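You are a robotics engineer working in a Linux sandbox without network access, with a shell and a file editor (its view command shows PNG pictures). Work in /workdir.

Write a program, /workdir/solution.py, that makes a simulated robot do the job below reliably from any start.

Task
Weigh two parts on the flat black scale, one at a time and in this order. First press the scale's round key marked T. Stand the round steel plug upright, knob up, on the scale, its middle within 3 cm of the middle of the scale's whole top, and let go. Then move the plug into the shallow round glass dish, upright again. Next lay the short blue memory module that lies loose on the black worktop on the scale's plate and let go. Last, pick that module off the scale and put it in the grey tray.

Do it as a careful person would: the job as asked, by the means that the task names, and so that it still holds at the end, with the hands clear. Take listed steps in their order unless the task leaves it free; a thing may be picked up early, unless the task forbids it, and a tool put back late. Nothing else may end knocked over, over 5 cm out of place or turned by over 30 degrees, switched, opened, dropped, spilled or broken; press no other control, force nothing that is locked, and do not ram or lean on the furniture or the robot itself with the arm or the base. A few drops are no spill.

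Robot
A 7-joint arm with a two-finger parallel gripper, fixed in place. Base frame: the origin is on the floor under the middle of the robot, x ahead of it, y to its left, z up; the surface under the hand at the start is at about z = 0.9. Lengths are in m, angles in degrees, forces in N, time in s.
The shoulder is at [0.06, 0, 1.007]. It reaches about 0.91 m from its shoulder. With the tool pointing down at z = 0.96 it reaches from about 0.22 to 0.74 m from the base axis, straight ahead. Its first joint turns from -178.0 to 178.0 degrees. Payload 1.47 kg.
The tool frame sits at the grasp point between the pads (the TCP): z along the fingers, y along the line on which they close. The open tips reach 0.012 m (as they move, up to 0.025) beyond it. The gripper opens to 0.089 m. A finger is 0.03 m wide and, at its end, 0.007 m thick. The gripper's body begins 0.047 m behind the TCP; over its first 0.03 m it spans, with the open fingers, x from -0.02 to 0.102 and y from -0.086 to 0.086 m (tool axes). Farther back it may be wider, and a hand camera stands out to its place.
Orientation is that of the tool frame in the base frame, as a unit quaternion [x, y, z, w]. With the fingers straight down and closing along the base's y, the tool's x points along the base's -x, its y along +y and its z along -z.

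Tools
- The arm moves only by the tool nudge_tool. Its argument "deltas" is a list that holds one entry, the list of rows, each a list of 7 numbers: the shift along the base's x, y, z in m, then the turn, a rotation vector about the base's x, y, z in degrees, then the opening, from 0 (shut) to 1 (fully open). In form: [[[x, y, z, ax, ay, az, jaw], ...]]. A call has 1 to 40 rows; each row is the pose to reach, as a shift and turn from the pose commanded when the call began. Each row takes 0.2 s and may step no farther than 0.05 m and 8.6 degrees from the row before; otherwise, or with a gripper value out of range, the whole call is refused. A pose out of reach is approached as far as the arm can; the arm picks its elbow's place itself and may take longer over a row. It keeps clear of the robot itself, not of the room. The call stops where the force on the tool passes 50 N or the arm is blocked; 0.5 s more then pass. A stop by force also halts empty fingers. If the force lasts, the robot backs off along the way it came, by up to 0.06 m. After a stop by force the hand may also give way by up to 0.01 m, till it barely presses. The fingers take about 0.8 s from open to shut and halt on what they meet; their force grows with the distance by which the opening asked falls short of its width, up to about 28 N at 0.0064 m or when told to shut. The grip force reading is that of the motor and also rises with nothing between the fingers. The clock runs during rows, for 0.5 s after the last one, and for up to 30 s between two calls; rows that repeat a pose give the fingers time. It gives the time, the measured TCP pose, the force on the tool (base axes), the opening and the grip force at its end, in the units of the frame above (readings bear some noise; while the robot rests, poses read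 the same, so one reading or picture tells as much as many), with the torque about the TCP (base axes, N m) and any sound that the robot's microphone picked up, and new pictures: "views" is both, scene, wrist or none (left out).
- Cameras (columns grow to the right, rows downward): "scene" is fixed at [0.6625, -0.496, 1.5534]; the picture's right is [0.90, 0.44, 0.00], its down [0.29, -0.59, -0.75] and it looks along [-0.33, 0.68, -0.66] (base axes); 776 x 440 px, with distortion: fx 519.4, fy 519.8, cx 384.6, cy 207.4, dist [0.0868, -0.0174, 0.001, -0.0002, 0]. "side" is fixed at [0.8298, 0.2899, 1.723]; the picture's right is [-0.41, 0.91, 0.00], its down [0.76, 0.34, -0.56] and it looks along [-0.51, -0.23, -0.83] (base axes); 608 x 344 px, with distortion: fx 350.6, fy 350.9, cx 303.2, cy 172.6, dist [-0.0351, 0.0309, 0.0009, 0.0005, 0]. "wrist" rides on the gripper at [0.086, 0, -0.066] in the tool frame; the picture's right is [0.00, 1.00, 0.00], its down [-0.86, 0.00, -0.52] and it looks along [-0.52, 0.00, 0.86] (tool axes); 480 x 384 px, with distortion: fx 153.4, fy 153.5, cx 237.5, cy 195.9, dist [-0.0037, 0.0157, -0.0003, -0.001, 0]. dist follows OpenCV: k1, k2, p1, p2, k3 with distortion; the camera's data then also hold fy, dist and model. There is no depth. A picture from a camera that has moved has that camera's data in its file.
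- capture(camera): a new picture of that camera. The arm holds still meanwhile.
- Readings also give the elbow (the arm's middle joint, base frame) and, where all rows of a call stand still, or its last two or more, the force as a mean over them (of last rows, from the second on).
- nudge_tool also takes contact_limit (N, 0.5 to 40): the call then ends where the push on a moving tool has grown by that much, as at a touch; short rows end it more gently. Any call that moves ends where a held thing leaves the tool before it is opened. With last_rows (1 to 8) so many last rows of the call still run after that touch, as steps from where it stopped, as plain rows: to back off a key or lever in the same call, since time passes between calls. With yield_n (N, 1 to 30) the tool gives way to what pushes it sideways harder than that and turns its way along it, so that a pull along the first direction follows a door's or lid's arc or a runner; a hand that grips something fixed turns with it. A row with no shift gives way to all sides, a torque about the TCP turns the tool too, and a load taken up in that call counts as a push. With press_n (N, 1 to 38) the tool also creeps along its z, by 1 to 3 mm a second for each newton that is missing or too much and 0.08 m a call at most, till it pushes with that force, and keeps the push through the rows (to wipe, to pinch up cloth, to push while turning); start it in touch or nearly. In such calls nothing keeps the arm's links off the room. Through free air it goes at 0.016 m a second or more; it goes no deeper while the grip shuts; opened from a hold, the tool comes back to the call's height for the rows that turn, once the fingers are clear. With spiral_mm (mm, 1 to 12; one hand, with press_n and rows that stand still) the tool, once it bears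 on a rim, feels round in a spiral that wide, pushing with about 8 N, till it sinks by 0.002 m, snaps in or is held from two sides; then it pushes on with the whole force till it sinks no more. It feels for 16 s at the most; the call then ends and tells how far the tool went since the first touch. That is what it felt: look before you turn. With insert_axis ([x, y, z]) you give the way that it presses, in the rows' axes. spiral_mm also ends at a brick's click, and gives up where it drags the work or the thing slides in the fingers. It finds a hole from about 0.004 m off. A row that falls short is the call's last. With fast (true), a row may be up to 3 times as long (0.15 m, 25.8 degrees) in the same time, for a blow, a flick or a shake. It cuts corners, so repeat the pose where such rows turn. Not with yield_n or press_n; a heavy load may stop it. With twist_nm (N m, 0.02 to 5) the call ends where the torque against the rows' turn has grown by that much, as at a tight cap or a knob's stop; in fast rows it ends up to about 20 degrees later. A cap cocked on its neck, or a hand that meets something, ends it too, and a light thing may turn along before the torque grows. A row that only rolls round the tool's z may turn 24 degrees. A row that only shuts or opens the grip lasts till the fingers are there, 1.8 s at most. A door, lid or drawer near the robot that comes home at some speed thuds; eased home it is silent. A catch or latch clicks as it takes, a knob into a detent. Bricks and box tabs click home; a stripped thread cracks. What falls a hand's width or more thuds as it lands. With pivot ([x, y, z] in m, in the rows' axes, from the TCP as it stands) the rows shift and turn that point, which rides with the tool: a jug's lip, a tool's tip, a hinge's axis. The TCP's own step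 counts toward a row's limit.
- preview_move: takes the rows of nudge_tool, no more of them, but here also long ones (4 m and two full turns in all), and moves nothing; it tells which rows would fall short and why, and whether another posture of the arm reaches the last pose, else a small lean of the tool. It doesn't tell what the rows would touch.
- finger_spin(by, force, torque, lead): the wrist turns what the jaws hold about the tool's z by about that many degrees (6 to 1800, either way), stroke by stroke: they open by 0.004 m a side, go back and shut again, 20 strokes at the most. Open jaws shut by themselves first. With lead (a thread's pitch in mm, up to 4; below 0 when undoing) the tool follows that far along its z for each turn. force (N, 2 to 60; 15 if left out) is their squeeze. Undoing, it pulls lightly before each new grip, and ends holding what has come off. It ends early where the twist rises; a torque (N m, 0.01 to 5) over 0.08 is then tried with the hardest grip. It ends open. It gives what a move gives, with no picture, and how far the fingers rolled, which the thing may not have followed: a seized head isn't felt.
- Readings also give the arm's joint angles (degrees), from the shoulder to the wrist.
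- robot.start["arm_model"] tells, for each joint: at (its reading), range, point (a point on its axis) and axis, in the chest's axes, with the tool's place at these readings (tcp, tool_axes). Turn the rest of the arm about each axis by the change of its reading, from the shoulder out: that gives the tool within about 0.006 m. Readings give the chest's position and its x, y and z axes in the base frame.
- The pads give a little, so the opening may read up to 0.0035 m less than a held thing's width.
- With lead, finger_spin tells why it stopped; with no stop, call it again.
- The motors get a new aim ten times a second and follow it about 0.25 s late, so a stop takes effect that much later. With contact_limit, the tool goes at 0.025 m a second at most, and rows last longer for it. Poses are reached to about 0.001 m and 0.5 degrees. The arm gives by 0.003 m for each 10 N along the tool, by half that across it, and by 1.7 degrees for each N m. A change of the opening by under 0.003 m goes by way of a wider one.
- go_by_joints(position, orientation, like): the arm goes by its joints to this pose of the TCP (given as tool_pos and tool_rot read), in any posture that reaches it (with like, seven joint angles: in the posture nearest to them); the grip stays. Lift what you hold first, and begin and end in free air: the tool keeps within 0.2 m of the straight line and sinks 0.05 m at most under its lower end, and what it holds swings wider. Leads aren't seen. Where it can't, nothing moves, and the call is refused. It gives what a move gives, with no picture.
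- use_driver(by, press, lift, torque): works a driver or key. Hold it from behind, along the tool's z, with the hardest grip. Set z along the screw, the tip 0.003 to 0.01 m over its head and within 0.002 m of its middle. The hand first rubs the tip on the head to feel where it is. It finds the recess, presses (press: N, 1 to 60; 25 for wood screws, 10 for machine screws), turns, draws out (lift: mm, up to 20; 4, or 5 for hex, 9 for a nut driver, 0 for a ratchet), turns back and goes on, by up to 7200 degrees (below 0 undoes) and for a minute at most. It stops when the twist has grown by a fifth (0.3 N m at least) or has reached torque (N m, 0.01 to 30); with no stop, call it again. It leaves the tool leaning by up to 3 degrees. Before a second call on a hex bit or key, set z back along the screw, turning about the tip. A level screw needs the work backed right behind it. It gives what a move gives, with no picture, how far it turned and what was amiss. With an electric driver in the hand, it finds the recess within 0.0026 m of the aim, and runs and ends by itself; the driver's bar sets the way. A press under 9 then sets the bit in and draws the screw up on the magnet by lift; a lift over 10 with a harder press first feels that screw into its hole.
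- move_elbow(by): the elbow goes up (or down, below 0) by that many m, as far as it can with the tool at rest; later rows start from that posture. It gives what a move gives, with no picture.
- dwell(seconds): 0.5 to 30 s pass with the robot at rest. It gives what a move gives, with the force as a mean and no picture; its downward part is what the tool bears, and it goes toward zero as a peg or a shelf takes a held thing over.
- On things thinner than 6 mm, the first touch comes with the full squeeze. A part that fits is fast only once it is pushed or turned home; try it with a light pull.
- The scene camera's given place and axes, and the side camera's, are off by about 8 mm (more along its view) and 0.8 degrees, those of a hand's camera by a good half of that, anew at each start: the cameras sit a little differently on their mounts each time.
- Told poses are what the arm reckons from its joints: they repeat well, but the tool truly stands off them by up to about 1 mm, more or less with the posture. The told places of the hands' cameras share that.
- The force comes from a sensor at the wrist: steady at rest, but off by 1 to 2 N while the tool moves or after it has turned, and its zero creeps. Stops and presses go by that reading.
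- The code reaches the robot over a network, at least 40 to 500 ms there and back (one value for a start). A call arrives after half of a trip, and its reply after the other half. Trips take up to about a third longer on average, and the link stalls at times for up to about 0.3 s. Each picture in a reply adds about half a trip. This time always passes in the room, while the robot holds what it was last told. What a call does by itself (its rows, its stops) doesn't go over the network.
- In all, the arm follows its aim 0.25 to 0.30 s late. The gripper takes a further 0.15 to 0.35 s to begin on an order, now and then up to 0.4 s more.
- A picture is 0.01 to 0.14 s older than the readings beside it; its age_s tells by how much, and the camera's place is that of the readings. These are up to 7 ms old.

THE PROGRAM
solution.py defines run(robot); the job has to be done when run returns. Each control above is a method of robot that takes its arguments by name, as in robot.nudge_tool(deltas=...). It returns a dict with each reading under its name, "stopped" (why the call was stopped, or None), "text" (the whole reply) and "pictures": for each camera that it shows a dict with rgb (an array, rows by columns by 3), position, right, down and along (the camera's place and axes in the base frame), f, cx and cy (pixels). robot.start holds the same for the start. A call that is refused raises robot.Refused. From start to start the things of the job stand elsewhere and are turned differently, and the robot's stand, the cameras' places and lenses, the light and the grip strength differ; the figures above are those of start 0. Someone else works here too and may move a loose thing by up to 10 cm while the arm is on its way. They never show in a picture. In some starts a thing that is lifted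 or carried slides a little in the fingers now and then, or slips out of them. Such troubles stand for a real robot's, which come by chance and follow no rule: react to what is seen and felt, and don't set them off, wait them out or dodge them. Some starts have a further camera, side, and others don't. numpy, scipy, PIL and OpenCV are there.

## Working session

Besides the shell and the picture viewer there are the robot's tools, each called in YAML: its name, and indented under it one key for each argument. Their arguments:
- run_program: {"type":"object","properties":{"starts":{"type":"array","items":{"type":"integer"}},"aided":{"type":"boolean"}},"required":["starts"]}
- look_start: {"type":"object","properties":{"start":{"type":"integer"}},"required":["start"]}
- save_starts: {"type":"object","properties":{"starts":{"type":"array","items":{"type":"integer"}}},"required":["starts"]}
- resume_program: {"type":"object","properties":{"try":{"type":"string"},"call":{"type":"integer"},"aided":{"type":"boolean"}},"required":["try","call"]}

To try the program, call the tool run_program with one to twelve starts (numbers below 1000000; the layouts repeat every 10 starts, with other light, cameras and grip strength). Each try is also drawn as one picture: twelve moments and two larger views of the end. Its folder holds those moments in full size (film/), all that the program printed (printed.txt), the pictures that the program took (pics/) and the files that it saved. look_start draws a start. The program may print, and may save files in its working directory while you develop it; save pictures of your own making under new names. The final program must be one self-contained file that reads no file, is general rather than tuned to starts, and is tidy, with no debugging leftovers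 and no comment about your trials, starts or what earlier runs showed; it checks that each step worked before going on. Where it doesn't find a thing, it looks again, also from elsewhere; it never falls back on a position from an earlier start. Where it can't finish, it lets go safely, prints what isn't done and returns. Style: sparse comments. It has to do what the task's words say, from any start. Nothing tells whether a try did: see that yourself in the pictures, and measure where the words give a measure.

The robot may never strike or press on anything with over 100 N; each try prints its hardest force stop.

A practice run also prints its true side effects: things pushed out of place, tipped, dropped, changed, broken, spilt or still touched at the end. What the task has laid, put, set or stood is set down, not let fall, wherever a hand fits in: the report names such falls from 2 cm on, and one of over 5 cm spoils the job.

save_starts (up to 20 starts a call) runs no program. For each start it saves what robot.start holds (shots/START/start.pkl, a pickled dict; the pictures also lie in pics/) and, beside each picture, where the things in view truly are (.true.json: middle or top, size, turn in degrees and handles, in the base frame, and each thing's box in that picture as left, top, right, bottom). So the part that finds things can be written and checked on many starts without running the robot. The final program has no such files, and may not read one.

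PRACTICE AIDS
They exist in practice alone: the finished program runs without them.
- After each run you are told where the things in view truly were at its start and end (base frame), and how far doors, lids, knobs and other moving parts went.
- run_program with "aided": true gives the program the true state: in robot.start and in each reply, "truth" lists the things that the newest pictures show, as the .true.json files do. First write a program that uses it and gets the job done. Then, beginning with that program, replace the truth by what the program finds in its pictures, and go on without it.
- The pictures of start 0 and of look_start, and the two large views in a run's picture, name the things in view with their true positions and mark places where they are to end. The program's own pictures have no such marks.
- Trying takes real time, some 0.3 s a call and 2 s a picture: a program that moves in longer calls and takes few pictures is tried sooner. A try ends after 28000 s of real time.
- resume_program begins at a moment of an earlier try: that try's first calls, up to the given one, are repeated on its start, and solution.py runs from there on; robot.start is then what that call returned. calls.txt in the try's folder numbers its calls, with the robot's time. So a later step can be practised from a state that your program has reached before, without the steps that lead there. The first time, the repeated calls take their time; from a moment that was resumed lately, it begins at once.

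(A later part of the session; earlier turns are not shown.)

```bash
cd /workdir && sed -n 400,760p solution.py
```

```text
def edge_field(rgb, seen, sharpness):
    """Edge direction as a complex number of doubled angle; its size is near 1 on any clean edge or line."""
    grey = rgb.mean(-1)
    layers = np.dstack([grey, 1.5 * (rgb[..., 2] - grey), 1.5 * (rgb[..., 0] - rgb[..., 1])]) / np.sqrt(
        np.maximum(blur(grey, 3 * sharpness), 0) + 20)[..., None]
    layers = blur(layers, .7 * sharpness)
    gx, gy = cv2.Sobel(layers, -1, 1, 0), cv2.Sobel(layers, -1, 0, 1)
    seen = cv2.erode(seen.astype(np.uint8), np.ones((3, 3), np.uint8), iterations=int(sharpness + 1))
    parts = np.dstack([(gx * gx - gy * gy).sum(-1), 2 * (gx * gy).sum(-1), (gx * gx + gy * gy).sum(-1)])
    real, imag, energy = cv2.split(blur(parts * seen[..., None], .8 * sharpness))
    noise = np.percentile(energy[seen > 0], 25) if seen.any() else 1.0
    return 1.4 * (real + 1j * imag) / (energy + blur(energy, 3 * sharpness) + 2 * noise + 1e-4)


def scale_colours(rgb, seen, cell):
    light = brightness(rgb)
    return ramp(band_mean(light, seen, 0, .012, cell) - band_mean(light, seen, .034, .044, cell), 0, .3)


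def plug_colours(rgb, seen, cell):
    inside = band_mean(yellowness(rgb), seen, .012, .03, cell)
    around = band_mean(yellowness(rgb), seen, .04, .05, cell)
    shine = band_mean(brightness(rgb), seen, .012, .03, cell) - band_mean(brightness(rgb), seen, .04, .05, cell)
    return .4 + .6 * np.maximum(ramp(around - inside, .01, .07), ramp(shine, .1, .4))


def dish_colours(rgb, seen, cell):
    inside = band_mean(yellowness(rgb), seen, 0, .028, cell)
    around = band_mean(yellowness(rgb), seen, .041, .05, cell)
    shade = band_mean(brightness(rgb), seen, 0, .028, cell) - band_mean(brightness(rgb), seen, .041, .05, cell)
    return 1 - .5 * np.maximum(ramp(around - inside, .08, .16), ramp(np.abs(shade), .4, .8))


def tray_colours(rgb, seen, cell):
    return ramp(band_mean(brightness(rgb), seen, 0, .05, cell), np.log(40), np.log(70))


def module_colours(rgb, seen, cell):
    blue = np.clip(blueness(rgb) - .04, 0, .12)
    inside = band_mean(blue, seen, 0, .028, cell)
    return ramp(inside - band_mean(blue, seen, .038, .05, cell), .003, .018) * (1 - .6 * ramp(inside, .065, .09))


# parts: (height over what it stands on, outline); turn: the angle after which it looks the same;
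# bases: the heights that it may stand on; good: the least score that counts; view: the TCP's height for a look
Shape = namedtuple('Shape', 'name parts turn colours bases cell good view')
Found = namedtuple('Found', 'place yaw score picture lean', defaults=[0])

DISPLAY_OUTLINE = box_outline(*DISPLAY_SIZE, spacing=.0015)
SCALE_OUTLINE = np.r_[DISPLAY_OUTLINE, box_outline(*SCALE_SIZE, (DISPLAY_TO_MIDDLE, 0), .02, .005)]
TRAY_OUTLINE = np.concatenate([box_outline(*np.subtract(TRAY_SIZE, rim), corner=.012, spacing=.004)
                               for rim in (0, .009)])
MODULE_OUTLINE = np.concatenate([
    box_outline(*MODULE_SIZE, spacing=.0015), [[x, -.0118, 0, 1] for x in np.linspace(-.03, .03, 24)],
    *(box_outline(.0105, .0085, (x, y), .002, .003) for x in (-.0245, .0245) for y in (-.0042, .0068))])

SCALE = Shape('scale', [(SCALE_HEIGHT, SCALE_OUTLINE)], 360, scale_colours,
              bases=[TABLE], cell=.002, good=.48, view=1.04)
DISPLAY = SCALE._replace(name='display', parts=[(SCALE_HEIGHT, DISPLAY_OUTLINE)], turn=180, cell=.001)
PLUG = Shape('plug', [(.002, ring_outline(PLUG_RADIUS)), (.006, ring_outline(.0275, count=50))], 0, plug_colours,
             bases=[TABLE, TABLE + TRAY_FLOOR, TABLE + SCALE_HEIGHT], cell=.001, good=.5, view=1.02)
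DISH = Shape('dish', [(DISH_HEIGHT, ring_outline(.037))], 0, dish_colours,
             bases=[TABLE], cell=.001, good=.43, view=1.0)
TRAY = Shape('tray', [(TRAY_HEIGHT, TRAY_OUTLINE)], 180, tray_colours,
             bases=[TABLE], cell=.002, good=.48, view=1.04)
MODULE = Shape('module', [(.002, MODULE_OUTLINE)], 360, module_colours,
               bases=[TABLE + .003, TABLE + SCALE_HEIGHT], cell=.001, good=.28, view=1.02)


def score_map(picture, shape, centre, half, base, cell, yaws):
    """How well the shape fits at each place of a level grid, and at which yaw."""
    layers = []
    for height, outline in shape.parts:
        points = grid(centre, half, base + height, cell)
        rgb, seen = picture.sample(points)
        if not layers:
            colours = shape.colours(rgb, seen, cell)
            size = next_fast_len(len(rgb) + int(np.abs(outline[:, :2]).max() * 1.2 / cell))
        pixel = (picture.origin[2] - base) / picture.data['f']
        field = edge_field(rgb, seen, max(.8, .7 * pixel / cell))
        layers.append((fft2(field.astype(np.complex64), (size, size)), outline))
    count = sum(len(outline) for _, outline in layers)
    best = np.full(seen.shape, -1.0, np.float32)
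    best_yaw = np.zeros(seen.shape, np.float32)
    for yaw in yaws:
        total = 0
        for spectrum, outline in layers:
            cells = np.rint(-turned(outline[:, :2], yaw) / cell).astype(int) % size
            kernel = np.zeros((size, size), np.complex64)
            np.add.at(kernel, (cells[:, 1], cells[:, 0]), (turned(outline[:, 2:], yaw) @ [1, -1j]) ** 2)
            total = total + spectrum * fft2(kernel)
        score = ifft2(total).real[:len(best), :len(best)] / count
        best_yaw[score > best] = yaw
        best = np.maximum(best, score)
    return best * colours, best_yaw


def all_yaws(shape, cell):
    extent = np.abs(shape.parts[0][1][:, :2]).max()
    return np.arange(0, shape.turn, np.degrees(2 * cell / extent)) if shape.turn else [0.0]


def peak(picture, shape, centre, half, base, cell, yaws):
    margin = np.abs(shape.parts[0][1][:, :2]).max() * 1.2 + .012
    score, yaw = score_map(picture, shape, centre, half + margin, base, cell, yaws)
    points = grid(centre, half + margin, base, cell)
    score[np.linalg.norm(points[..., :2] - centre[:2], axis=-1) > half] = -1
    k = np.unravel_index(score.argmax(), score.shape)
    return Found(points[k], float(yaw[k]), float(score[k]), picture)


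def find(picture, shape, near, within):
    """The best fit of the shape near a place."""
    cell = shape.cell
    rough = max((peak(picture, shape, near, within, base, cell, all_yaws(shape, cell)) for base in shape.bases),
                key=lambda found: found.score)
    yaws = rough.yaw + np.linspace(-3, 3, 9) if shape.turn else [0.0]
    return peak(picture, shape, rough.place, 3 * cell, rough.place[2], cell / 2, yaws)


def leaning_plug(lean):
    """The plug with its edge on the table and its disc sloping down along x."""
    cos, sin, _ = heading(lean)
    x, y, nx, ny, up = np.concatenate([np.insert(outline, 4, height, axis=1) for height, outline in PLUG.parts]).T
    rows = np.c_[x * cos + up * sin, y, np.c_[nx, ny * cos] / np.hypot(nx, ny * cos)[:, None]]
    levels = np.round(((PLUG_RADIUS - x) * sin + up * cos) / .005) * .005
    return PLUG._replace(parts=[(z, rows[levels == z]) for z in np.unique(levels)], turn=360, bases=[TABLE])


def with_lean(plug):
    """The best fit for a plug that may lean on an edge; by outline alone, as it then mirrors the bench."""
    def fit(shape):
        return find(plug.picture, shape._replace(colours=lambda *_: 1), plug.place, .025)

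    leaning = max((fit(leaning_plug(lean))._replace(lean=lean) for lean in (21, 30, 39, 48)), key=lambda f: f.score)
    return leaning if leaning.score > 1.05 * fit(PLUG).score else plug


def search(pictures, shape, allowed):
    """Allowed places where several of the pictures agree on the shape, the likeliest first."""
    centre, half, cell = (.38, .15), .5, max(.002, 1.5 * shape.cell)
    points = grid(centre, half, TABLE, cell)
    slack = cv2.getStructuringElement(cv2.MORPH_ELLIPSE, (2 * round(.016 / cell) + 1,) * 2)
    votes = np.zeros(points.shape[:2], np.float32)
    for base in shape.bases:
        scores = [score_map(picture, shape, centre, half, base, cell, all_yaws(shape, cell))[0]
                  for picture in pictures]
        votes = np.maximum(votes, sum(np.maximum(cv2.dilate(score, slack) / shape.good - .6, 0) for score in scores))
    votes = blur(votes, .006 / cell) * allowed(points)
    least = max(.5, .6 * votes.max())
    places = []
    while len(places) < 3 and votes.max() > least:
        places.append(points[np.unravel_index(votes.argmax(), votes.shape)])
        votes[np.linalg.norm(points[..., :2] - places[-1][:2], axis=-1) < .1] = 0
    return places


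def display_edges(picture, points, normals, span):
    """The pixels where the bright display ends along each normal, their normals, and which are trustworthy."""
    rgb, seen = picture.sample(points[:, None] + np.linspace(-span, span, 41)[:, None] * normals[:, None])
    fall = -np.gradient(cv2.GaussianBlur(rgb[..., 1], (0, 0), 1.5, sigmaY=.01), axis=1)
    k = np.clip(fall.argmax(1), 1, 39)
    before, top, after = (fall[np.arange(len(k)), k + d] for d in (-1, 0, 1))
    k = k + np.clip(.5 * (before - after) / np.minimum(before - 2 * top + after, -1e-6), -1, 1)
    edge = points + (k / 20 - 1)[:, None] * span * normals
    pixels = picture.project(edge)
    along = picture.project(edge + .001 * np.cross([0, 0, 1], normals)) - pixels
    across = along[:, ::-1] * [1, -1] / np.linalg.norm(along, axis=1, keepdims=True)
    return pixels, across, seen.all(1) & (top > .3 * np.median(top))


def fit_mount(views):
    """The wrist camera's true mount, from several views of the scale's display, and the misfit in pixels."""
    def outline(x, y, yaw, size=DISPLAY_SIZE):
        points = turned(DISPLAY_OUTLINE[:, :2] * size / DISPLAY_SIZE, yaw) + [x, y]
        return (np.insert(points, 2, TABLE + SCALE_HEIGHT, axis=1),
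                np.insert(turned(DISPLAY_OUTLINE[:, 2:], yaw), 2, 0, axis=1))

    def misfit(q):
        points = outline(*q[6:9], q[9:])[0]
        errors = []
        for view, (pixels, across, usable) in zip(views, edges):
            view.picture.place(q[:6])
            errors.append(((view.picture.project(points) - pixels) * across).sum(1)[usable])
        return np.concatenate(errors)

    first = views[0].yaw
    edges = [display_edges(view.picture, *outline(*view.place[:2], first + (view.yaw - first + 90) % 180 - 90), .004)
             for view in views]
    q = np.r_[np.zeros(6), views[0].place[:2], first, DISPLAY_SIZE]
    for _ in range(3):
        q = least_squares(lambda q: np.r_[misfit(q), q[:3] / .013, q[3:6] / .027], q, loss='soft_l1', f_scale=.3,
                          x_scale=np.r_[[.001] * 8, 1, .001, .001]).x
        error = float(np.median(np.abs(misfit(q))))
        edges = [display_edges(view.picture, *outline(*q[6:9], q[9:]), .003) for view in views]
    return q[:6], error


def free_end(tray):
    """The place for the module: that half of the tray's floor which shows the least colour."""
    ends = [tray.place + side * .042 * heading(tray.yaw) for side in (1, -1)]

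    def clutter(end):
        rgb, seen = tray.picture.sample(grid(end, .032, TABLE + TRAY_FLOOR, .001))
        rgb = blur(rgb, 1)
        return np.mean(np.where(seen, np.ptp(rgb, axis=-1) > .2 * (rgb.mean(-1) + 20), .05))

    return min(ends, key=clutter)

# ---------------------------------------------------------------- looking about

class Lookout:
    """Finds things roughly in a survey of the bench, and exactly with the wrist camera close up."""

    # radius, height and turn of the hand, and the azimuths at which it stops
    SURVEYS = [(.42, 1.11, 80, (70, 45, 20, -5)), (.40, 1.13, 40, (80, 55, 30, 5, -15)),
               (.38, 1.12, 125, (75, 50, 25, 0))]

    def __init__(self, robot, arm):
        self.robot = robot
        self.arm = arm
        self.mount = np.zeros(6)
        self.scale = None
        self.surveys = 0
        self.fixed_views = []
        self.wrist_views = []
        self.last = {}

    def open_ground(self, points):
        """Whether places are within reach, and short of the tall things at the back of the bench."""
        radius = np.linalg.norm(points[..., :2] - SHOULDER[:2], axis=-1)
        depth = (points - self.scale.place) @ heading(self.scale.yaw) if self.scale else 0
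        return (radius > .18) & (radius < .78) & (depth < OPEN_DEPTH)

    def capture(self, camera):
        return self.robot.capture(camera=camera)['pictures'][camera]

    def snap(self, pose):
        try:
            self.arm.travel(pose, rest=1, picture=True)
        except FellShort:
            pass
        data = (self.arm.reply.get('pictures') or {}).get('wrist') or self.capture('wrist')
        return Picture(data, self.mount, self.arm.opening)

    def survey(self):
        radius, height, turn, azimuths = self.SURVEYS[self.surveys % len(self.SURVEYS)]
        self.surveys += 1
        self.arm.rise()
        self.arm.move(np.r_[at(self.arm.pose, height), self.arm.pose[3:]], width=0)
        self.wrist_views = []
        for az in azimuths:
            self.wrist_views.append(self.snap(pose_at(SHOULDER + radius * heading(az), height, az + turn)))
            if az == azimuths[0]:
                self.fixed_views = [Picture(self.capture(camera)) for camera in ('scene', 'side')
                                    if camera in self.robot.start['pictures']]

    def look(self, shape, place, height, turn=80, offset=.03):
        """Looks at a place, and once more from closer by if the thing stands aside; None if it is not seen."""
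        for _ in range(3):
            yaw = azimuth(place) + turn
            found = find(self.snap(pose_at(place + offset * heading(yaw), height, yaw)), shape, place, .12)
            if shape.name == PLUG.name and found.score < .65:
                found = with_lean(found)
            centred = distance(found.place, place) < .025
            expected = shape.name in self.last and distance(found.place, self.last[shape.name]) < .01
            if centred and found.score >= shape.good * (.65 if expected else 1):
                self.last[shape.name] = found.place
                return found
            if centred or found.score < .75 * shape.good or not self.open_ground(found.place):
                break
            place = found.place
        return None

    def guesses(self, shape):
        """Places worth a look; the longer nothing better turns up, the fainter a match may be."""
        known = [self.last[shape.name]] if shape.name in self.last else []
        if self.wrist_views:
            for place in known or search(self.wrist_views + self.fixed_views, shape, self.open_ground)[:1]:
                yield shape, place
        for share in (.9, .8, .7):
            self.survey()
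            faint = shape._replace(good=share * shape.good)
            for place in search(self.wrist_views + self.fixed_views, faint, self.open_ground) + known:
                yield faint, place

    def locate(self, shape):
        for sought, place in self.guesses(shape):
            for turn in (80, 35):
                found = self.look(sought, place, shape.view, turn)
                if found:
                    return found
        raise NotFound(f'the {shape.name} was not found')

    def calibrate(self, scale):
        views = [find(scale.picture, DISPLAY, scale.place, .01)]
        for turn, height, offset in ((110, .99, .07), (200, 1.04, .06), (110, 1.08, 0), (155, 1.02, .04)):
            yaw = azimuth(scale.place) + turn
            picture = self.snap(pose_at(scale.place + offset * heading(yaw), height, yaw))
            views.append(find(picture, DISPLAY, scale.place, .025))
        views = [view for view in views if view.score >= DISPLAY.good]
        check(len(views) >= 3, "the scale's display was not seen clearly")
        mount, error = fit_mount(views)
        check(error < .6, 'the views of the display did not agree')
        self.mount, self.scale = mount, scale
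        for picture in self.wrist_views:
            picture.place(mount)


# ---------------------------------------------------------------- the job

# width: of the thing between the fingers; jaws: the opening to go round it;
# turn: of the hand from the thing's long axis; shift: of the fingers from its middle
Grip = namedtuple('Grip', 'shape width jaws pitch turn shift', defaults=(0, 0, 0))
# hang: from the TCP down to the thing's underside; origin: the pose in which it was gripped
Load = namedtuple('Load', 'grip hang origin')

BY_KNOB = Grip(PLUG, .020, .044)
BY_SIDES = [Grip(MODULE, MODULE_SIZE[1], .038, shift=shift) for shift in (0, .014, -.014, .026, -.026)]
# pitched, so that only the corners of the tips go down, between low things beside the module
BY_ENDS = [Grip(MODULE, MODULE_SIZE[0], .077, 20, turn, shift) for shift in (0, .007, -.007) for turn in (90, -90)]
BY_CORNERS = [Grip(MODULE, width, width + .009, 0, turn)
              for width, turn in ((.068, 90), (.0727, 78), (.0727, 102), (.0743, 66), (.0743, 114))]


def on_scale(scale, from_display):
    return scale.place + from_display * heading(scale.yaw)


def in_tray(module, tray):
    ends = module.place + np.outer([-.5, .5], MODULE_SIZE[0] * heading(module.yaw))
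    return beyond(ends, tray.place, tray.yaw, TRAY_SIZE).max() < -.005


def way_round(start, goal, tray, back):
    """The corners by which the plug gets past the front of the tray; none if the tray is not in its way."""
    size = np.add(TRAY_SIZE, 2 * (PLUG_RADIUS + .02))
    corners = tray.place[:2] + turned(size / 2 * [[1, 1], [1, -1], [-1, 1], [-1, -1]], tray.yaw)
    corners = sorted(corners, key=lambda corner: corner @ back[:2])[:3]

    def cost(stops):
        path = np.array([start[:2], *stops, goal[:2]])
        overlap = np.maximum(-beyond(np.linspace(path[:-1], path[1:]), tray.place, tray.yaw, size).max(-1), 0)
        return np.linalg.norm(np.diff(path, axis=0), axis=1) @ (1 + 300 * overlap.mean(0)) + .005 * len(stops)

    return min((stops for count in range(4) for stops in permutations(corners, count)), key=cost)


class Job:
    def __init__(self, robot):
        self.robot = robot
        self.arm = Arm(robot)
        self.eyes = Lookout(robot, self.arm)
        self.load = None
        self.scale = None
        self.tray = None
        self.failed_grips = []

    def off_scale(self, place):
        return beyond(place, on_scale(self.scale, DISPLAY_TO_MIDDLE), self.scale.yaw, SCALE_SIZE)
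```

```bash
cd /workdir && sed -n 760,1070p solution.py
```

```text
    def off_tray(self, place):
        return beyond(place, self.tray.place, self.tray.yaw, TRAY_SIZE)

    def get_ready(self):
        if not self.eyes.surveys:
            try:
                self.arm.unwind(at(SHOULDER + .4 * heading(25), 1.18))
            except self.robot.Refused:
                pass
        self.eyes.last.clear()
        self.eyes.calibrate(self.eyes.locate(SCALE._replace(good=.4)))    # the camera is still a little off

    def tare(self):
        arm = self.arm
        scale = self.eyes.locate(SCALE)
        key = scale.place + DISPLAY_TO_KEY * heading(scale.yaw - 90)
        pose = tips_at(key, TABLE + KEY_HEIGHT, easy_yaw(key), 0)
        arm.travel(pose + [0, 0, .025, 0, 0, 0], width=0)
        arm.lower(pose[2], pose[2] - .009, force=6)
        heard = arm.reply['text']
        arm.rise()
        check('click' in heard + arm.reply['text'], 'the key did not click')

    def weigh_plug(self):
        self.scale, self.tray = self.eyes.locate(SCALE), self.eyes.locate(TRAY)
        self.pick_plug()
        self.skirt_tray(on_scale(self.scale, DISPLAY_TO_MIDDLE))
        self.put_on_scale(DISPLAY_TO_MIDDLE)
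        self.confirm_on_scale(PLUG, DISPLAY_TO_MIDDLE)

    def store_plug(self):
        if self.off_scale(self.eyes.last[PLUG.name]).max() > -.04:
            self.weigh_plug()    # after a slip, the scale is a level place for a new grip
        dish = self.eyes.locate(DISH)
        self.pick_plug()
        height, yaw = self.arm.pose[2], lined_up(dish.place, self.scale.yaw + 90)
        self.skirt_tray(dish.place + .06 * heading(yaw))
        turn = yaw - azimuth(dish.place)
        dish = (self.eyes.look(DISH, dish.place, height, turn, .06)
                or self.eyes.look(DISH, dish.place, height, turn + 20, .07))
        check(dish, 'the dish was no longer there')
        self.seat_plug(dish)
        place = self.arm.position
        self.let_go()
        check(distance(self.eyes.locate(PLUG).place, place) < .012, 'the plug did not stay in the dish')

    def weigh_module(self):
        self.scale, self.tray = self.eyes.locate(SCALE), self.eyes.locate(TRAY)
        self.pick_module(self.eyes.locate(MODULE))
        self.put_on_scale(DISPLAY_TO_PLATE)
        self.confirm_on_scale(MODULE, DISPLAY_TO_PLATE)

    def store_module(self):
        self.tray = self.eyes.locate(TRAY)
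        module = self.eyes.locate(MODULE)
        if in_tray(module, self.tray):
            return
        self.pick_module(module)
        if self.load.grip not in BY_SIDES or distance(module.place, on_scale(self.scale, DISPLAY_TO_PLATE)) > .06:
            self.put_on_scale(DISPLAY_TO_PLATE)
            raise Missed('the module had to be laid flat again for a good grip')
        arm, tray = self.arm, self.tray
        end_first = lined_up(tray.place, self.scale.yaw + 90)    # so it cannot drop between scale and tray
        for place in (arm.position, tray.place):
            arm.travel(pose_at(place, arm.pose[2], end_first))
        crosswise = lined_up(tray.place, tray.yaw + 90) - azimuth(tray.place)
        tray = self.eyes.look(TRAY, tray.place, arm.pose[2], crosswise, .035)
        check(tray, 'the tray was no longer there')
        place = free_end(tray)
        self.set_down(place, lined_up(place, tray.yaw), TABLE + TRAY_FLOOR)
        check(in_tray(self.eyes.locate(MODULE), self.eyes.locate(TRAY)), 'the module is not in the tray')

    def skirt_tray(self, goal):
        """Keeps the plug away from the tray, whose rim would topple it if it slipped."""
        for corner in way_round(self.arm.pose, goal, self.tray, heading(self.scale.yaw)):
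            self.arm.travel(pose_at(corner, self.arm.pose[2], easy_yaw(corner)))

    def put_on_scale(self, from_display):
        place = on_scale(self.scale, from_display)
        self.set_down(place, easy_yaw(place), TABLE + SCALE_HEIGHT)

    def confirm_on_scale(self, shape, from_display):
        self.robot.dwell(seconds=2)
        thing = self.eyes.locate(shape)
        self.scale = self.eyes.locate(SCALE)
        check(distance(thing.place, on_scale(self.scale, from_display)) < .02,
              f'the {shape.name} is not in its place on the scale')

    def pick_plug(self):
        """Rests the fingertips on the plug's disc, either side of the knob, and grips from just above it."""
        arm = self.arm
        plug = self.eyes.locate(PLUG)
        arm.move(width=BY_KNOB.jaws)
        if not plug.lean:
            plug = self.eyes.look(PLUG, plug.place, plug.place[2] + .08, offset=.02)
            check(plug, 'the plug was not seen from close up')
        sin = heading(plug.lean)[1]
        knob = plug.place + KNOB_HEIGHT * sin * heading(plug.yaw)
        disc = PLUG_DISC_HEIGHT + PLUG_RADIUS * sin
        pose = tips_at(knob, knob[2] + disc, lined_up(knob, plug.yaw) if plug.lean else arm.pose[3], BY_KNOB.jaws)
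        arm.travel(pose + [0, 0, .035, 0, 0, 0])
        met = arm.lower(pose[2], TABLE + tip_reach(BY_KNOB.jaws) - .002)
        check(met and arm.position[2] < pose[2] + .01 + .015 * sin, 'the fingers did not get down beside the knob')
        underside = arm.tips().min() - disc
        arm.shift(.0025)
        self.take_hold(BY_KNOB, underside)
        arm.shift(.009, step=.003)
        self.lift()

    def pick_module(self, module):
        module = self.from_above(module)
        grip, place, yaw = self.choose_grip(module)
        try:
            self.straddle(grip, place, yaw)
            self.take_hold(grip, TABLE + SCALE_HEIGHT * (self.off_scale(module.place).max() < -.012))
        except Missed:
            self.failed_grips.append(grip)
            if grip not in BY_SIDES and module.place[2] < TABLE + .005 and self.off_tray(module.place).max() > 0:
                self.arm.release(grip.jaws)
                self.draw_forward(self.from_above(module))
            raise
        self.failed_grips.clear()
        self.arm.shift(.009, step=.003, rest=3)
        if self.arm.burden > SNAG_FORCE and self.off_scale(module.place).max() < .04:
            self.draw_out()
        self.lift()

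    def from_above(self, module):
        """Looks again from straight above, where a raised or leaning module does not seem shifted."""
        self.arm.move(width=BY_SIDES[0].jaws)
        any_height = MODULE._replace(bases=TABLE + np.array([.002, .01, .018, .026]))
        return self.eyes.look(any_height, module.place, TABLE + .085, 100, CAMERA_PLACE[0]) or module

    def draw_forward(self, module):
        """Slides a hemmed-in module a little toward the bench's front, with the fingertips on its back."""
        arm = self.arm
        yaw = lined_up(module.place, self.scale.yaw + 90)
        arm.travel(tips_at(module.place, CARRY_HEIGHT + .005, yaw, 0), width=0)
        height = tips_at(module.place, module.place[2], yaw, 0)[2]
        if arm.lower(height, height - .006) and arm.tips().max() < TABLE + .006:
            arm.shift(-.002)
            arm.touch(arm.pose - np.r_[.03 * heading(self.scale.yaw), 0, 0, 0], 6, .002)

    def draw_out(self):
        """Frees a module whose end is caught under the scale's overhanging edge."""
        arm, origin = self.arm, self.load.origin
        away = heading(self.scale.yaw + 90 * self.off_scale(origin).argmax())
        away *= np.sign(away @ (origin[:3] - on_scale(self.scale, DISPLAY_TO_MIDDLE)))
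        arm.move(origin, step=.003)
        arm.move(origin + pose_at(.02 * away, .01, 0), step=.003)
        arm.shift(.006, step=.003, rest=3)
        check(arm.burden < SNAG_FORCE, 'it was caught on something')

    def choose_grip(self, module):
        """The grip, its place and its yaw that leave the fingers most room and have not failed yet."""
        scale, tray = self.scale, self.tray
        size, side = (TRAY_SIZE, 1) if self.off_tray(module.place).max() > 0 else (np.subtract(TRAY_SIZE, .02), -1)
        walls = [(on_scale(scale, DISPLAY_TO_MIDDLE), scale.yaw, SCALE_SIZE, TABLE + SCALE_HEIGHT, 1),
                 (tray.place, tray.yaw, size, TABLE + TRAY_HEIGHT, side)]
        slope = .35 if module.place[2] > TABLE + .005 else 0    # a raised module may be had by its high end
        az = azimuth(module.place)
        options = []
        for k, grip in enumerate(BY_SIDES + BY_ENDS + BY_CORNERS):
            yaw = az + (lined_up(module.place, module.yaw) + grip.turn - az) % 360
            if abs(yaw - az - 180) < 170:
                place = module.place + grip.shift * heading(yaw)
                pose = tips_at(place, place[2] + slope * abs(grip.shift), yaw, grip.jaws, grip.pitch)
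                room = clearance(pose, grip.jaws, walls)
                doubt = sum(.004 * (abs(failed.width - grip.width) < .01) + .01 * (failed == grip)
                            for failed in self.failed_grips)
                options.append((min(room, .003) - doubt - .0001 * k, grip, place, yaw))
        return max(options, key=lambda option: option[0])[1:]

    def straddle(self, grip, place, yaw):
        """Feels the ground under each finger, so that both come down beside the thin board's edges."""
        arm = self.arm
        tilt = np.degrees(.0066 / grip.jaws)
        deepest = max(TABLE - .006, place[2] - .012 - .4 * abs(grip.shift))

        def feel(above, expected, roll):
            arm.go(tips_at(place, expected + above, yaw, grip.jaws, grip.pitch, roll), width=grip.jaws)
            height = arm.pose[2] - above
            arm.lower(height, height + deepest - expected)
            return arm.tips()

        first = feel(max(.02, CARRY_HEIGHT + .005 - place[2]), place[2] + .003, tilt)
        arm.shift(.008)
        second = feel(.012, first.min(), -tilt)
        arm.shift(.008)
        ground = np.minimum(first, second)
        step = ground[1] - ground[0]
        roll = np.degrees(.8 * step / grip.jaws) if abs(step) < .006 else 0
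        tips = feel(.007, max(ground.max(), second.min()), roll)
        check(tips.max() < place[2] + .011, 'there was no room for the fingers beside the module')
        if grip not in BY_SIDES:
            arm.shift(.0015)    # wide fingers stretch out as they shut

    def take_hold(self, grip, underside):
        self.arm.grasp(grip.width)
        self.load = Load(grip, self.arm.position[2] - underside, self.arm.pose.copy())

    def lift(self):
        arm = self.arm
        arm.move(pose_at(arm.pose, CARRY_HEIGHT + self.load.hang, arm.pose[3], self.load.grip.pitch))

    def set_down(self, place, yaw, surface):
        arm, grip = self.arm, self.load.grip
        height = surface + self.load.hang
        arm.travel(pose_at(place + grip.shift * heading(yaw), arm.pose[2], yaw, grip.pitch))
        met = arm.lower(height, surface + tip_reach(grip.width) - .008)
        check(met and arm.position[2] < height + .011, f'the {grip.shape.name} found no level place')
        self.let_go()

    def let_go(self):
        grip, self.load = self.load.grip, None
        self.eyes.last[grip.shape.name] = self.arm.position
        if self.arm.holding and grip in BY_SIDES:
            self.arm.shift(.001)    # opening fingers that touch the ground would drag it
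        self.arm.release(grip.jaws)

    def seat_plug(self, dish):
        """The plug barely fits: it goes in tilted, draws the dish along by its low edge and is then levelled."""
        arm = self.arm
        yaw, rim = arm.pose[3], TABLE + DISH_HEIGHT
        arm.travel(pose_at(dish.place + .012 * heading(yaw), arm.pose[2], yaw))
        met = arm.lower(rim + self.load.hang, rim + self.load.hang - .007)
        hang = arm.position[2] - rim
        check(met and hang < self.load.hang + .012, "the dish's rim was not felt")

        def edge_at(ahead, depth, tilt):
            edge = at(dish.place, rim - depth) + ahead * heading(yaw)
            return np.r_[edge - attitude(yaw, tilt).apply([-PLUG_RADIUS, 0, hang]), yaw, tilt, 0]

        arm.shift(.007)
        arm.move(edge_at(.028, -.007, 15))
        arm.touch(edge_at(.028, .005, 15), 3, .001)
        ahead = .038
        for _ in range(4):
            arm.move(edge_at(ahead, .005, 15), step=.0015)
            arm.follow([edge_at(ahead + .005 * k, .005, 15 * (1 - k)) for k in np.linspace(0, 1, 21)],
                       contact_limit=2.5)
            ahead += .005
            met = arm.touch(edge_at(ahead - .0005, DISH_HEIGHT + .003, 0), step=.0008)
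            depth = rim + hang - arm.position[2]
            if depth > DISH_DEPTH - .003:
                check(met and depth < DISH_DEPTH + .0028, 'the plug came down beside the dish')
                return
        raise Missed("the plug caught on the dish's rim")

    def take_back(self):
        arm, load = self.arm, self.load
        with suppress(FellShort, Blocked):
            arm.shift(max(0, CARRY_HEIGHT + load.hang - arm.pose[2]))
            if load.grip is BY_KNOB:
                self.skirt_tray(load.origin)
            arm.travel(np.r_[at(load.origin, arm.pose[2]), load.origin[3:]])
        arm.lower(load.origin[2], TABLE + load.hang - .004)

    def clear_hand(self):
        """Puts back what is still held, or notes where it fell, and lifts the hand."""
        arm = self.arm
        with suppress(Missed, self.robot.Refused):
            if self.load and arm.holding:
                self.take_back()
        with suppress(Missed, self.robot.Refused):
            if self.load:
                self.let_go()
            else:
                arm.release(max(arm.width, min(arm.opening + .008, MAX_OPENING)))

    def attempt(self, step):
        """Repeats a step till it has worked; returns what went wrong last if it never does."""
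        trouble = None
        for _ in range(ATTEMPTS):
            try:
                step()
                return None
            except NotFound as error:
                self.clear_hand()
                return str(error)
            except (Missed, self.robot.Refused) as error:
                trouble = str(error)
                self.clear_hand()
        return trouble


def run(robot):
    job = Job(robot)
    steps = [('find the scale', job.get_ready),
             ('press the T key', job.tare),
             ('stand the plug on the scale', job.weigh_plug),
             ('put the plug in the dish', job.store_plug),
             ('lay the module on the scale', job.weigh_module),
             ('put the module in the tray', job.store_module)]
    for k, (name, step) in enumerate(steps):
        trouble = job.attempt(step)
        if trouble:
            print(f'Stopped because {trouble}. Not done: ' + '; '.join(name for name, _ in steps[k:]) + '.')
            break
    else:
        print('All steps are done.')
```

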